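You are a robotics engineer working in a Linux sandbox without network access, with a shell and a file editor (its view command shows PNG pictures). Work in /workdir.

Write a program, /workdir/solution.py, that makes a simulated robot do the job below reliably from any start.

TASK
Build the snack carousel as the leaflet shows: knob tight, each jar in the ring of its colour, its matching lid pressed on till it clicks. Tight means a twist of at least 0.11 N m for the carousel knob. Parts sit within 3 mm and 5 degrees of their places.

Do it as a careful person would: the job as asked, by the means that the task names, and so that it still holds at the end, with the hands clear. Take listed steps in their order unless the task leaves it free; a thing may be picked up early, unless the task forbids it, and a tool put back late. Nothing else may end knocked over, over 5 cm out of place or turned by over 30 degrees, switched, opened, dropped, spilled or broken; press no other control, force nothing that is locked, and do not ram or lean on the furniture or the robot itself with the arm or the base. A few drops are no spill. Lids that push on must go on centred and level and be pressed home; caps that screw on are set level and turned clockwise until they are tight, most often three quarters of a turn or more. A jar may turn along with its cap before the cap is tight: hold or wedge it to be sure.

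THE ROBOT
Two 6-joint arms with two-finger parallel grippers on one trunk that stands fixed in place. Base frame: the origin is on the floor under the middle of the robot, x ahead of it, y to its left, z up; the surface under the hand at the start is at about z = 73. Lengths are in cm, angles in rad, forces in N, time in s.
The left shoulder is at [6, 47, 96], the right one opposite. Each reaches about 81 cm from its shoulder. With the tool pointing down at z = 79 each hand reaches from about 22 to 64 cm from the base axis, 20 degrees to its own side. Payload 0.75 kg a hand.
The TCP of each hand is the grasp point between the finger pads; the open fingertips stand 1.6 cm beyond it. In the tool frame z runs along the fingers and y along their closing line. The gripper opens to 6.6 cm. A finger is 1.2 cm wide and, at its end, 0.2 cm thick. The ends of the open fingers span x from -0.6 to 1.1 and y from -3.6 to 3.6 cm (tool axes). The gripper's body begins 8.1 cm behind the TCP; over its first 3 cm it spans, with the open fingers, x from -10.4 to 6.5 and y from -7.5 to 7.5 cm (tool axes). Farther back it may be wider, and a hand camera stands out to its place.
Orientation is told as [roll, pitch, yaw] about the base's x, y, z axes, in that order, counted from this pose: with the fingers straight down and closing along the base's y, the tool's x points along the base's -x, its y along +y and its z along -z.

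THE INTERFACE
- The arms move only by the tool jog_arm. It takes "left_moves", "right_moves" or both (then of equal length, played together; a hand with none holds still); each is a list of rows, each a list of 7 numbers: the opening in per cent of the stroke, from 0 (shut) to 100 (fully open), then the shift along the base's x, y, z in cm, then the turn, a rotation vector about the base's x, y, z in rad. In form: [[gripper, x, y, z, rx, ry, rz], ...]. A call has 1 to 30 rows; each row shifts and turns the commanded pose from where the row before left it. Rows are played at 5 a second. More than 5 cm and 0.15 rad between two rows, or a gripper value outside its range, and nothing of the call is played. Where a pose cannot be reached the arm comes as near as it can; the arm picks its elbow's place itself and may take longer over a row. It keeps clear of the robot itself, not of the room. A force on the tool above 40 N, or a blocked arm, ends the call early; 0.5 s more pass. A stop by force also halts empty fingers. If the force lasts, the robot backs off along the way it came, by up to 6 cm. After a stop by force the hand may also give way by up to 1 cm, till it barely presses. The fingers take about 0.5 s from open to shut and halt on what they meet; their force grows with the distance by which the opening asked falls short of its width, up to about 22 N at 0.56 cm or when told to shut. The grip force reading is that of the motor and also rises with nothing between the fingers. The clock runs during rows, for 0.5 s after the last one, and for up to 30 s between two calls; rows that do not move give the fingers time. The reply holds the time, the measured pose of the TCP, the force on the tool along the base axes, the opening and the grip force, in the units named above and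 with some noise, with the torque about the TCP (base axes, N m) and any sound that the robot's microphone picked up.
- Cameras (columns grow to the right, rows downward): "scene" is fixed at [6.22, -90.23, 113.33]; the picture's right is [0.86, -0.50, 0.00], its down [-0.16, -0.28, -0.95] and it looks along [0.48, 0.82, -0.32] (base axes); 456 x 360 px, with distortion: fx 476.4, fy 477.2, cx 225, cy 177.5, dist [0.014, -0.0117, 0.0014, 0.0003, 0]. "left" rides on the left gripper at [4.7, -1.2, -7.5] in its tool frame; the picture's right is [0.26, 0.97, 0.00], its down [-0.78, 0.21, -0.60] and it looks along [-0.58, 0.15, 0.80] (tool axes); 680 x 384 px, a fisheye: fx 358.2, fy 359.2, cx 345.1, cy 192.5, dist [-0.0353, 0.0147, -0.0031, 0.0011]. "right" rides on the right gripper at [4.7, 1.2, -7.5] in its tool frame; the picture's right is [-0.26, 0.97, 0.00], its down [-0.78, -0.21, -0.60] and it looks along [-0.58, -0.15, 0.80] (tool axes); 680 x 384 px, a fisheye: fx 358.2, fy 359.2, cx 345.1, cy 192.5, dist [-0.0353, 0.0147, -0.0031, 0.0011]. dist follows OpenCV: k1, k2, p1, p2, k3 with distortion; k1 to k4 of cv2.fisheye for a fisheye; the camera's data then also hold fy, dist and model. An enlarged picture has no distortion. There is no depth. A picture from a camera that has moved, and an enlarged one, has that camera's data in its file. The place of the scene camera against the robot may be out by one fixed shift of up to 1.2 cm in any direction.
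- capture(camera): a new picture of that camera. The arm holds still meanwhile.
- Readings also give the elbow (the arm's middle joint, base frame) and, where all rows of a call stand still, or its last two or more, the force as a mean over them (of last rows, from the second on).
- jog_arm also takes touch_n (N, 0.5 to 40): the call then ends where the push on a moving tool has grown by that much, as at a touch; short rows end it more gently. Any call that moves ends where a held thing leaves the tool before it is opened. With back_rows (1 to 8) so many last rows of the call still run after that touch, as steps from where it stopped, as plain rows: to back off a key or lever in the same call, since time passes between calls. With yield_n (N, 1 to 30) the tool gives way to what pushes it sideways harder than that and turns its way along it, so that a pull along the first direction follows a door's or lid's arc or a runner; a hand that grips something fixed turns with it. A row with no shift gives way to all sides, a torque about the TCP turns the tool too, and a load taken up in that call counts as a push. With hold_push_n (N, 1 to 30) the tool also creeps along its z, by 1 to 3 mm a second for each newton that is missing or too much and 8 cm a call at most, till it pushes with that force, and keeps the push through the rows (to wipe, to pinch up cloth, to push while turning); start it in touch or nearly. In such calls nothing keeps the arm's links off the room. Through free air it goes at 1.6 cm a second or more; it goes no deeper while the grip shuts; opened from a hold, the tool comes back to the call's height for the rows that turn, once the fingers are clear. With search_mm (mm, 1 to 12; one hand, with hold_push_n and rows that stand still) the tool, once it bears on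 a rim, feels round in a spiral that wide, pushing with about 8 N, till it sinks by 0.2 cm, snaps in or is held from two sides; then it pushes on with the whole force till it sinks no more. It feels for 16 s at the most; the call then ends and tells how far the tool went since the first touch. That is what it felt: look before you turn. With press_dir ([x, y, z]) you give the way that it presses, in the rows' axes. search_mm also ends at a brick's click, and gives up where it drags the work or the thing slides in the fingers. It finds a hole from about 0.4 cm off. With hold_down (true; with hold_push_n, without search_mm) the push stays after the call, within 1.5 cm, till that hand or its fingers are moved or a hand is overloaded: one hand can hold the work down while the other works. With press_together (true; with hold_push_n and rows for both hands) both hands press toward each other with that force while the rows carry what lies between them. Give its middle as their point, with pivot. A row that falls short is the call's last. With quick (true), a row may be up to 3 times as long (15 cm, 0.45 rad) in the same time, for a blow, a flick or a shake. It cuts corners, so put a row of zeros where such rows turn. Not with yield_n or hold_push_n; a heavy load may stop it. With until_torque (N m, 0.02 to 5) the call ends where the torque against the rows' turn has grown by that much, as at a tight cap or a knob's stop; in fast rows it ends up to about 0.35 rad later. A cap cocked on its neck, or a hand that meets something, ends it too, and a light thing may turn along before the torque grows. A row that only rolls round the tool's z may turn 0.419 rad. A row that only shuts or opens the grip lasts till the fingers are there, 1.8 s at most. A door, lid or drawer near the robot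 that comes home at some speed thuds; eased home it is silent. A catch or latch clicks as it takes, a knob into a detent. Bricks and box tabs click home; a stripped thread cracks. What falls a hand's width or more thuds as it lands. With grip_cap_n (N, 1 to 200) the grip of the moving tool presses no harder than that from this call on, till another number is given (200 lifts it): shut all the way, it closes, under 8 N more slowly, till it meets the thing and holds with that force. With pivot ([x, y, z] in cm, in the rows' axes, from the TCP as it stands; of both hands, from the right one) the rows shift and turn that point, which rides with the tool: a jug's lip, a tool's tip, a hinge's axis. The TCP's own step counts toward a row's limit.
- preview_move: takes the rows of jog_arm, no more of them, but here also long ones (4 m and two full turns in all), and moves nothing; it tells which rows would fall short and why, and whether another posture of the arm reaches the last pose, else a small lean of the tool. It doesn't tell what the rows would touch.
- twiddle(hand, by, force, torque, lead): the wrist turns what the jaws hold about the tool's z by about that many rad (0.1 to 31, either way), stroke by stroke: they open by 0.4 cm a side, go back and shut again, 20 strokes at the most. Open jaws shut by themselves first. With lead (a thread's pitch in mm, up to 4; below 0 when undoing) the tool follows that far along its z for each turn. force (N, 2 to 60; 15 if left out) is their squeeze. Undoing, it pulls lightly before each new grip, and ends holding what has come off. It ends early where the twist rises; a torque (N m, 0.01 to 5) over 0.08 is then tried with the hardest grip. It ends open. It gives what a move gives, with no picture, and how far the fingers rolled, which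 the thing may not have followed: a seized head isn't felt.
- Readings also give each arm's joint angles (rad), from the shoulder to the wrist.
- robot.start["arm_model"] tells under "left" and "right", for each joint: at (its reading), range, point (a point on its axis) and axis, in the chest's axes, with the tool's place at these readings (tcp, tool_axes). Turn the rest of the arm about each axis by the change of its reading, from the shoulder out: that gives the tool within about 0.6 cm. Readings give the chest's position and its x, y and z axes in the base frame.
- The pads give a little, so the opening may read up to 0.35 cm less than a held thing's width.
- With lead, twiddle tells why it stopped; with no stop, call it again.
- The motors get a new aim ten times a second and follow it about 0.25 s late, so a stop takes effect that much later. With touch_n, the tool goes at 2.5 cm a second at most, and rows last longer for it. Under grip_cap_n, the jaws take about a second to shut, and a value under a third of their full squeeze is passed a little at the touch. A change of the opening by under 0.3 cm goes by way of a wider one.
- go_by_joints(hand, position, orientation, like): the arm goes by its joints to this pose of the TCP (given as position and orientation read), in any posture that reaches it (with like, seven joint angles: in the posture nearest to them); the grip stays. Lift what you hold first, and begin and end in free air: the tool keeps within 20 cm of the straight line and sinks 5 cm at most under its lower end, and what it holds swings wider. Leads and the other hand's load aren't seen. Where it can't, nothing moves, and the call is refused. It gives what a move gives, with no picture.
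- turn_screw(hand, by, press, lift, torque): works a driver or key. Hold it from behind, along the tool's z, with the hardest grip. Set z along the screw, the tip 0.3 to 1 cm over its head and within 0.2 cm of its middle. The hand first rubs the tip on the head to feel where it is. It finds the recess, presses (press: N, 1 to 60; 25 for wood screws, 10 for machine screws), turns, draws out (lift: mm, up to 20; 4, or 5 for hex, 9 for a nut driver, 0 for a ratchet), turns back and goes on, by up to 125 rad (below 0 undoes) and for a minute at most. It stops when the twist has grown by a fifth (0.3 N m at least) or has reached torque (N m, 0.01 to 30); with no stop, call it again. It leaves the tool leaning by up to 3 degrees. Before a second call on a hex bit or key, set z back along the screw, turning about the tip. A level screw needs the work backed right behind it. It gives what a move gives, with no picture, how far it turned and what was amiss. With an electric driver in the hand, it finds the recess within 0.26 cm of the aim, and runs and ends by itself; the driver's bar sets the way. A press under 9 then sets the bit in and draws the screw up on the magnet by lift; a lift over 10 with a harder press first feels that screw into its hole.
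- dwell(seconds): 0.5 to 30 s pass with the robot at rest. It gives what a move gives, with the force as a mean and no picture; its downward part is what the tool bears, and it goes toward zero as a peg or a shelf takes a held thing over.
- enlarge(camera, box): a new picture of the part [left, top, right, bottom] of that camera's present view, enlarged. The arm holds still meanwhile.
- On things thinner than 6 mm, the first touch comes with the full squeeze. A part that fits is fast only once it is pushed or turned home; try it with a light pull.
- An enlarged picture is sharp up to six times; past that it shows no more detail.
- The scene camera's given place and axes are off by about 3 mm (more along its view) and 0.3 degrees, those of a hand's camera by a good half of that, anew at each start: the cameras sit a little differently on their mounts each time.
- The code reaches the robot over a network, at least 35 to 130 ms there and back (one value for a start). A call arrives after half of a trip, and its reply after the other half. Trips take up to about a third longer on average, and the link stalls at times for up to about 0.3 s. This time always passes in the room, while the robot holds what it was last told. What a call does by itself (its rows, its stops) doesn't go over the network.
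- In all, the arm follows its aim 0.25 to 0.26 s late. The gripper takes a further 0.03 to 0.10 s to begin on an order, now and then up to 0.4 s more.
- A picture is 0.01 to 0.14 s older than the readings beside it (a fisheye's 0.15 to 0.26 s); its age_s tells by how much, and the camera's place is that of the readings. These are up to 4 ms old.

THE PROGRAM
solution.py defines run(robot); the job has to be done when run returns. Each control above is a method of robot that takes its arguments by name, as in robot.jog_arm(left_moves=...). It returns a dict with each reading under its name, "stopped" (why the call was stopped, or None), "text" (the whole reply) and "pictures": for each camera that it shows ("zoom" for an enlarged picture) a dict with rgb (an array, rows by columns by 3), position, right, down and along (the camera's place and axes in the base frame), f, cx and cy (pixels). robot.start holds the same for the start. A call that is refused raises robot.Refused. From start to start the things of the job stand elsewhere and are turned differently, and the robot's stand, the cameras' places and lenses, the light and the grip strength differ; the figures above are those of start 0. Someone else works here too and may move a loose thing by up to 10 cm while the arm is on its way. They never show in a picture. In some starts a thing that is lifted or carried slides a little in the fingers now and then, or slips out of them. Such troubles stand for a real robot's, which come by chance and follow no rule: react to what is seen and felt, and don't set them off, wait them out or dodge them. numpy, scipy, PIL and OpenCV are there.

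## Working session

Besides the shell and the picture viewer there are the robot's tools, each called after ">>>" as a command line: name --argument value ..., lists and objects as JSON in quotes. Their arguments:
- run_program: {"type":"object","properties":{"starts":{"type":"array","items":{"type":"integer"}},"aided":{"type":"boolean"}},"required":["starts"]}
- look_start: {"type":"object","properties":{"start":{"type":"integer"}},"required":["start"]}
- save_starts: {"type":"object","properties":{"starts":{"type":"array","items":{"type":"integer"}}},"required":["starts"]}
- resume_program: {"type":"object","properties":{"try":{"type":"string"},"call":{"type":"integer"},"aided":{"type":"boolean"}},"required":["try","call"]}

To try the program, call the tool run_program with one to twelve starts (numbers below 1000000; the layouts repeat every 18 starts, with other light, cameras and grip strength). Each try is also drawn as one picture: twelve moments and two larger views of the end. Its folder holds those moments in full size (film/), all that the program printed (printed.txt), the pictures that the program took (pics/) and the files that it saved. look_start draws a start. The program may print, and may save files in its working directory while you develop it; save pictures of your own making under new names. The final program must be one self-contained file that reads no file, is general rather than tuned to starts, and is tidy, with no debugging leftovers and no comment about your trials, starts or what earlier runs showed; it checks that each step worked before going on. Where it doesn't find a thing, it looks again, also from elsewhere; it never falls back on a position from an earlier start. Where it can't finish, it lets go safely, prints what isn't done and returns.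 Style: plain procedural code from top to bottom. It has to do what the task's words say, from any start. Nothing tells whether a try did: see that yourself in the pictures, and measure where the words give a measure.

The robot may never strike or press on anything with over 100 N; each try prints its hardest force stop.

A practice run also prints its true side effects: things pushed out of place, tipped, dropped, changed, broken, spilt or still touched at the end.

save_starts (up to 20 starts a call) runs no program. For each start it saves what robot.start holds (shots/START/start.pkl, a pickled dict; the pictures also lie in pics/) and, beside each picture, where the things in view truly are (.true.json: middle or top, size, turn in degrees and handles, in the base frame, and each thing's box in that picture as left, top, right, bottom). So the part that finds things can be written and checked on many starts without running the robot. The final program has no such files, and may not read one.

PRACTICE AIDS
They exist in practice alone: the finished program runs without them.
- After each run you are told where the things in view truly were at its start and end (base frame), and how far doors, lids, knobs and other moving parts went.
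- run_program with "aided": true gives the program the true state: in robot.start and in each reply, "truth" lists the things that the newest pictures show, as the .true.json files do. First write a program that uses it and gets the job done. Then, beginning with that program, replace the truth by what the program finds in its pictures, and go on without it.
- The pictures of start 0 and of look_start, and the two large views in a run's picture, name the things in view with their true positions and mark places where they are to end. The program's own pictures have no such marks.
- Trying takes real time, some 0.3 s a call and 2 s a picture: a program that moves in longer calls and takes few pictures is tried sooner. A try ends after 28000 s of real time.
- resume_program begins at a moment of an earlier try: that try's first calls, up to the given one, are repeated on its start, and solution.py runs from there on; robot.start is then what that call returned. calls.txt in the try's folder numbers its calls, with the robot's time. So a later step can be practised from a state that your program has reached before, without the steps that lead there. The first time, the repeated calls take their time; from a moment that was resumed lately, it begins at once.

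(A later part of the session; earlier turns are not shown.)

```bash
cd /workdir && ls src dev tools && wc -l src/*.py
```

```text
dev:
collect.py
e1.py
e2.py
e3.py
e4.py
e5.py
harness.py
moves.py
ramps.py

src:
01_head.py
02_geometry.py
03_filter.py
04_vision.py
04b_finding.py
05_motion.py
06_planning.py
07_skills.py

tools:
__pycache__
bias.py
build.py
calls.py
cands.py
cases.py
colstat.py
crop.py
data.py
dev.py
dims.py
dims2.py
dims3.py
dry.py
ed.py
errfit.py
fake.py
held_test.py
kin.py
mont.py
ov.py
plan_test.py
rp.py
show.py
survey_test.py
truepose.py
vis.py
  104 src/01_head.py
   93 src/02_geometry.py
  128 src/03_filter.py
  276 src/04_vision.py
  217 src/04b_finding.py
  211 src/05_motion.py
  164 src/06_planning.py
  459 src/07_skills.py
 1652 total
```

```bash
cd /workdir && cat src/01_head.py src/02_geometry.py src/03_filter.py
```

```text
"""Builds the snack carousel: bearing ring, turntable, column, knob, five jars, five lids.

The hand cameras find each part by its colour and fit its outline. One Kalman filter keeps the
poses of the parts together with the errors of both arms, so that each picture also calibrates
the arm that took it. Lengths are in cm, angles in rad.
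"""
import cv2
import numpy as np
from numpy.linalg import inv, norm
from scipy.spatial.transform import Rotation

DEGREE = np.pi / 180
AHEAD, LEFT, UP = np.eye(3)

# The arms.
JOINTS = [0, 1, 3, 4, 5, 6]
UPPER_ARM, FOREARM, HAND_LENGTH = np.array([5.955, 0, 30]), 30.0, 19.98
TOOL_IN_HAND = np.array([[0, 0, 1.0], [0, 1, 0], [-1, 0, 0]])
TOOL_DOWN = np.diag([-1.0, 1, -1])
WEIGHTS = np.array([6, 6.5, 3.5])                         # N, at the elbow, the wrist and the tool
SOFTNESS = np.array([20, 3.3, 3.1, 14, 12, 20]) / 1000    # how far a joint gives for each N m
STICKING = np.array([5.2, 2.2, 2.2, 1.5, 2, 4]) / 1000    # how far friction holds it back
STICKING_UNDER_LOAD = np.array([0, 1.75, 1.9, 0, 0, 0]) / 1000
STROKE, FINGERTIP, PAD_MIDDLE = 6.6, 1.6, 0.3

# The place of work.
TABLE_HEIGHT = 73.0
BOARD = np.array([17.0, 38.0, 0.9])                       # half depth, half width, thickness
PLINTH_FRONT, PLINTH_TOP = 16.5, 84.0                     # what the arms stand on

# Paints: soft limits (none, full, full, none) of hue, saturation and brightness.
COLOURS = ["red", "yellow", "green", "blue", "purple"]    # the rings, counter-clockwise
PAINTS = {
    "red": ((-22, -12, 11, 17), (.25, .42, 2, 3), (.15, .3, 8, 9)),
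    "yellow": ((31, 39, 58, 66), (.44, .54, 2, 3), (.2, .35, 8, 9)),
    "green": ((60, 80, 155, 175), (.12, .22, 2, 3), (.08, .16, 8, 9)),
    "blue": ((202, 212, 243, 255), (.09, .17, 2, 3), (.13, .22, 8, 9)),
    "purple": ((250, 262, 325, 342), (.12, .2, 2, 3), (.1, .2, 8, 9)),
    "brown": ((-10, 4, 26, 32), (.08, .17, .58, .7), (.1, .18, .56, .7)),
    "gold": ((24, 31, 50, 60), (.48, .58, 2, 3), (.1, .2, 8, 9)),
    "white": ((-99, -98, 458, 459), (-2, -1, .17, .26), (.62, .76, 8, 9)),
    "wood": ((20, 29, 45, 56), (.2, .3, .5, .6), (.3, .45, 8, 9)),
}
YELLOW_IN_GLARE = ((42, 47, 62, 70), (.2, .28, 2, 3), (.6, .75, 8, 9))
WOOD_RGB = np.array([217, 181.5, 130]) / 255

# Each part is a stack of upright drums: x, y, outer radius, inner radius, bottom, top, paint,
# and the edges that show (t top rim, b bottom rim, s sides, h rim of the hole, f its floor).
RING_PLACES = [(7 * np.cos(a), 7 * np.sin(a)) for a in np.arange(5) * 72 * DEGREE]
SHAPES = {
    "base": [(0, 0, 8.5, 0, 0.1, 0.8, "brown", "tb"), (0, 0, 4.5, 0, 0.8, 1.6, "brown", ""),
             (0, 0, 0.5, 0, 1.9, 12.65, None, "s"), (0, 0, 0.39, 0, 12.65, 14.15, None, "s")],
    "bearing": [(0, 0, 2.43, 0.55, 0.8, 0.85, "white", "th"), (0, 0, 2.43, 0.55, 0.03, 0.8, None, "bs")],
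    "turntable": [(0, 0, 10.44, 0, 0.05, 0.5, None, "tb"), (0, 0, 1.41, 0.54, 0.5, 3.9, None, "tsh")]
    + [(x, y, 3.12, 2.9, 0.5, 1.41, colour, "tbshf") for (x, y), colour in zip(RING_PLACES, COLOURS)],
    "column": [(0, 0, 1.2, 0.63, 0.05, 5.96, "gold", "tbsh")],
    "knob": [(0, 0, 1.2, 0, 0, 1.83, "gold", "bs"), (0, 0, 1.67, 0, 1.83, 2.55, "gold", "tbs"),
             (0, 0, 1.32, 0, 2.55, 3.1, "gold", "t")],
    "jar": [(0, 0, 2.7, 2.6, 0.1, 2.55, "own", "tbs"), (0, 0, 2.7, 2.5, 5.5, 5.9, "own", "tb"),
            (0, 0, 2.3, 0, 0.1, 6.4, None, ""), (0, 0, 2.6, 2.6, 0, 7.0, None, "")],
    "lid": [(0, 0, 2.9, 0, 0.05, 1.17, "own", "tbs"), (0, 0, 0.89, 0, 1.3, 2.55, "own", "ts")],
}
LEAST_WORTH = {"base": .3, "turntable": .25, "bearing": .35, "column": .3, "knob": .3, "jar": .25, "lid": .4}

# Where each part is pinched: how high on its axis, how far behind the fingertips, and its width there.
GRIPS = {"bearing": (0.65, 0.3, 4.8), "turntable": (2.7, 1.0, 2.76), "column": (4.4, 1.0, 2.36),
         "knob": (2.15, 0.8, 3.2), "jar": (4.6, 1.2, 5.4), "lid": (2.0, 0.35, 1.78)}
FAR_JAR_GRIPS = [(5.5, 0.7), (5.8, 0.2)]
AZIMUTHS, LEANS = np.arange(-180, 180, 10) * DEGREE, np.arange(0, 71, 5) * DEGREE
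STAND_OFF, HOVER = 6.0, 1.6

# How high each part sits on its carrier, and how far above that it first meets it.
SEATS = {"bearing": (1.9, 12.3), "turntable": (2.8, 11.4), "column": (6.7, 7.5), "knob": (12.85, 1.35),
         "jar": (0.5, 0.9), "lid": (6.05, 0.95)}
SPINDLE_SHOULDER, THREAD_START, PITCH = 12.65, 13.6, 0.125
TIGHT, IDLE_TWIST = 0.11, 0.12                            # N m: what is asked, and what the joints alone read

# Poses from which the right hand overlooks the table (x, y, z, azimuth, lean); the left mirrors them.
LOOKOUTS = [(24, -25, 103, 5, -8), (27, -9, 102, 25, -8), (25, -44, 102, 5, -5),
            (45, -28, 100, 0, 0), (43, -46, 100, 20, 15), (42, -14, 101, -10, 20),
            (33, 2, 100, -50, 0), (28, -42, 98, 65, -5), (50, -48, 97, 55, 10)]
PARKED = 2

STEPS = [["bearing"], ["turntable"], ["column"], ["knob"],
         [f"{colour} jar" for colour in COLOURS], [f"{colour} lid" for colour in COLOURS]]
TRIES = 7

# The filter's numbers for one arm, and how little is known of them at first.
OFFSETS, SHIFT, MOUNT, PLAY = slice(0, 6), slice(6, 9), slice(9, 15), slice(15, 21)
ARM_DOUBT = np.r_[np.array([.9, .7, .7, 2.5, 2.5, 2.5]) * DEGREE, [.9] * 3, [.16] * 3, [.004] * 3, [.0007] * 6]
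ARM_DRIFT = np.r_[np.array([.01, .02, .02, .05, .05, .05]) * DEGREE, [.01] * 3, [0] * 12]


class Record:
    """A plain bundle of named values."""

    def __init__(self, **values):
        self.__dict__.update(values)


class Setback(Exception):
    """A step did not work out as planned."""


# ---------------------------------------------------------------- geometry
# A pose is a 4 x 4 matrix. All helpers also take stacks of poses.

def unit(v):
    return v / (np.linalg.norm(v, axis=-1, keepdims=True) + 1e-12)


def turn(vector):
    vector = np.array(vector, float)
    return Rotation.from_rotvec(vector.reshape(-1, 3)).as_matrix().reshape(vector.shape + (3,))


def turn_vector(axes):
    return Rotation.from_matrix(axes.reshape(-1, 3, 3)).as_rotvec().reshape(axes.shape[:-1])


def make_pose(place=(0, 0, 0), axes=np.eye(3)):
    place = np.asarray(place, float)
    pose = np.zeros(np.broadcast_shapes(place.shape[:-1], axes.shape[:-2]) + (4, 4))
    pose[..., :3, :3], pose[..., :3, 3], pose[..., 3, 3] = axes, place, 1
    return pose


def spun(angle):
    return make_pose(axes=turn(np.multiply.outer(angle, UP)))


def raised(height):
    return make_pose(np.multiply.outer(height, UP))


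def nudge(pose, step):
    """Shifts the pose by step[:3] and turns it by step[3:] about its own origin."""
    return make_pose(pose[..., :3, 3] + step[..., :3], turn(step[..., 3:]) @ pose[..., :3, :3])


def step_between(first, second):
    """The step that nudges the first pose into the second."""
    axes = second[..., :3, :3] @ np.swapaxes(first[..., :3, :3], -1, -2)
    return np.concatenate([second[..., :3, 3] - first[..., :3, 3], turn_vector(axes)], -1)


def carry(pose, points):
    return points @ np.swapaxes(pose[..., :3, :3], -1, -2) + pose[..., None, :3, 3]


def tilt_of(pose):
    return np.arccos(np.clip(pose[..., 2, 2], -1, 1))


def heading(vector):
    return np.arctan2(vector[..., 1], vector[..., 0])


def wrap(angle):
    return (angle + np.pi) % (2 * np.pi) - np.pi


def grid(*ranges):
    return np.stack(np.meshgrid(*ranges, indexing="ij"), -1).reshape(-1, len(ranges))


# -------------------------------------------------------------- kinematics

def links(arm, joints):
    """Elbow, wrist and tool pose at these joint angles."""
    q = np.moveaxis(np.asarray(joints), -1, 0)[..., None]
    waist = turn(arm.sign * q[0] * UP)
    elbow = arm.shoulder + waist @ turn(q[1] * LEFT) @ UPPER_ARM
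    forearm = waist @ turn((q[1] + q[2] - np.pi / 2) * LEFT)
    wrist = elbow + FOREARM * forearm[..., 0]
    hand = forearm @ turn(arm.sign * q[3] * AHEAD) @ turn(q[4] * LEFT) @ turn(arm.sign * q[5] * AHEAD)
    return elbow, wrist, make_pose(wrist + HAND_LENGTH * hand[..., 0], hand @ TOOL_IN_HAND)


def joints_for(arm, pose):
    """Joint angles (elbow up, wrist bent down) for a tool pose; nan where it is out of reach."""
    wrist = pose[..., :3, 3] - HAND_LENGTH * pose[..., :3, 2] - arm.shoulder
    span, upper = np.linalg.norm(wrist, axis=-1), np.linalg.norm(UPPER_ARM)
    rise = np.arcsin(wrist[..., 2] / span)
    at_shoulder = np.arccos(np.clip((span ** 2 + upper ** 2 - FOREARM ** 2) / (2 * span * upper), -1, 1))
    at_wrist = np.arccos(np.clip((span ** 2 + FOREARM ** 2 - upper ** 2) / (2 * span * FOREARM), -1, 1))
    shoulder = np.arctan2(UPPER_ARM[2], UPPER_ARM[0]) - rise - at_shoulder
    pitch = at_wrist - rise
    forearm = turn(np.multiply.outer(heading(wrist), UP)) @ turn(np.multiply.outer(pitch, LEFT))
    hand = np.swapaxes(forearm, -1, -2) @ pose[..., :3, :3] @ TOOL_IN_HAND.T
    joints = np.stack([arm.sign * heading(wrist), shoulder, pitch - shoulder + np.pi / 2,
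                       arm.sign * np.arctan2(hand[..., 1, 0], -hand[..., 2, 0]),
                       np.arccos(np.clip(hand[..., 0, 0], -1, 1)),
                       arm.sign * np.arctan2(hand[..., 0, 1], hand[..., 0, 2])], -1)
    return np.where((span < upper + FOREARM)[..., None], joints, np.nan)


# -------------------------------------------------------------- the filter
# The state holds each arm's errors and each thing's pose on its carrier: the room (None), a
# hand or another thing. Functions of the state also take a stack of states.

def new_job(robot):
    job = Record(robot=robot, arms={}, things={}, heard="", leaflet_end=-28, at_work=None, mover=None,
                 surveying=False, carousel_seen=False)
    size = 0
    for name, sign in (("left", -1), ("right", 1)):
        model = robot.start["arm_model"][name]
        tool = reported_tool(robot.start, name)
        job.arms[name] = Record(
            name=name, kind="arm", sign=sign, slot=np.arange(size, size + len(ARM_DOUBT)),
            shoulder=np.add(model["point"][1], robot.start["chest position"]),
            limits=np.array(model["range"])[JOINTS], command=make_pose(tool[:3, 3] + 0.8 * UP, TOOL_DOWN),
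            sense=np.zeros(6), grip=100, held=None, burden=0.0,
            camera=inv(tool) @ reported_camera(robot.start["pictures"][name]), balance=None)
        size += len(ARM_DOUBT)
    names = ["board", "base", "turntable"] + [f"{c} {kind}" for kind in ("lid", "jar") for c in COLOURS]
    for name in names + ["bearing", "column", "knob"]:
        colour, _, kind = name.rpartition(" ")
        shape = SHAPES.get(kind, [])
        *pinch, width = GRIPS.get(kind, [0])
        job.things[name] = Record(
            name=name, kind=kind, colour=colour, slot=np.arange(size, size + 6), anchor=np.eye(4),
            carrier=None, known=False, resting=False, done=False, sightings=0, misses=0, worth=0, setbacks=0,
            drums=np.array([drum[:6] for drum in shape]), edges=[drum[7] for drum in shape],
            paints=[colour if drum[6] == "own" else drum[6] for drum in shape], pinch=pinch, width=width)
        size += 6
    job.state, job.spread = np.zeros(size), np.zeros((size, size))
    take_readings(job, robot.start)
    for arm in job.arms.values():
        arm.aim = arm.joints
        forget(job, arm.slot, ARM_DOUBT)
    put(job, job.things["board"], None, make_pose([44, 0, TABLE_HEIGHT + BOARD[2]]), doubt_of(6, 0, 0, 0.08))
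    job.things["board"].resting = True
    return job


def reported_tool(reply, name):
    axes = Rotation.from_euler("xyz", reply[name + "_orientation"]).as_matrix() @ TOOL_DOWN
    return make_pose(reply[name + "_position"], axes)


def reported_camera(shot):
    axes = np.transpose([shot["right"], shot["down"], shot["along"]])
    return make_pose(shot["position"], turn(turn_vector(axes)))


def take_readings(job, reply):
    for arm in job.arms.values():
        arm.joints = np.array(reply[arm.name + "_joint angles"])[JOINTS]
        arm.opening, arm.squeeze = reply[arm.name + "_opening"], reply[arm.name + "_gripper_force"]
        arm.load = np.r_[reply[arm.name + "_ft_force"], reply[arm.name + "_moment"]]


def pose_of(item, state):
    """Where a thing, or an arm's tool, truly is."""
    if item is None:
        return np.eye(4)
    own = state[..., item.slot]
    if item.kind == "arm":
        return make_pose(own[..., SHIFT]) @ links(item, item.joints + own[..., OFFSETS] + own[..., PLAY])[2]
    return pose_of(item.carrier, state) @ nudge(item.anchor, own)


def mount_of(arm, state):
    return nudge(arm.camera, state[..., arm.slot[MOUNT]])


def camera_of(arm, state):
    return pose_of(arm, state) @ mount_of(arm, state)


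def where(job, item):
    return pose_of(item, job.state)


def linearise(measure, state):
    values = measure(np.vstack([state, state + 1e-5 * np.eye(len(state))]))
    return values[0], (values[1:] - values[0]).T / 1e-5


def believe(job, measure, doubt):
    """Takes in that measure(state) is zero, to within doubt (deviations or a covariance)."""
    state = job.state
    for _ in range(3):
        value, slope = linearise(measure, state)
        noise = doubt if np.ndim(doubt) == 2 else np.diag(np.square(doubt) * np.ones(len(value)))
        gain = job.spread @ slope.T @ inv(slope @ job.spread @ slope.T + noise)
        state = job.state - gain @ (value + slope @ (job.state - state))
    keep = np.eye(len(state)) - gain @ slope
    job.state, job.spread = state, keep @ job.spread @ keep.T + gain @ noise @ gain.T


def forget(job, slot, doubt):
    job.state[slot] = job.spread[slot] = job.spread[:, slot] = 0
    loosen(job, slot, doubt)


def loosen(job, slot, doubt):
    job.spread[slot, slot] += np.square(doubt)


def put(job, thing, carrier, pose, doubt):
    """Starts afresh with the thing at this pose on its carrier."""
    thing.carrier, thing.anchor, thing.known, thing.resting, thing.misses = carrier, pose, True, False, 0
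    forget(job, thing.slot, doubt)


def hand_over(job, thing, carrier, doubt):
    """Gives the thing, where it is, to another carrier."""
    def on_carrier(state):
        return inv(pose_of(carrier, state)) @ pose_of(thing, state)

    anchor = on_carrier(job.state)
    change = np.eye(len(job.state))
    change[thing.slot] = linearise(lambda state: step_between(anchor, on_carrier(state)), job.state)[1]
    job.spread = change @ job.spread @ change.T
    job.state[thing.slot] = 0
    thing.carrier, thing.anchor, thing.resting = carrier, anchor, False
    loosen(job, thing.slot, doubt)


def doubt_of(place, tilt, height=None, yaw=None):
    return np.array([place, place, place if height is None else height, tilt, tilt, tilt if yaw is None else yaw])
```

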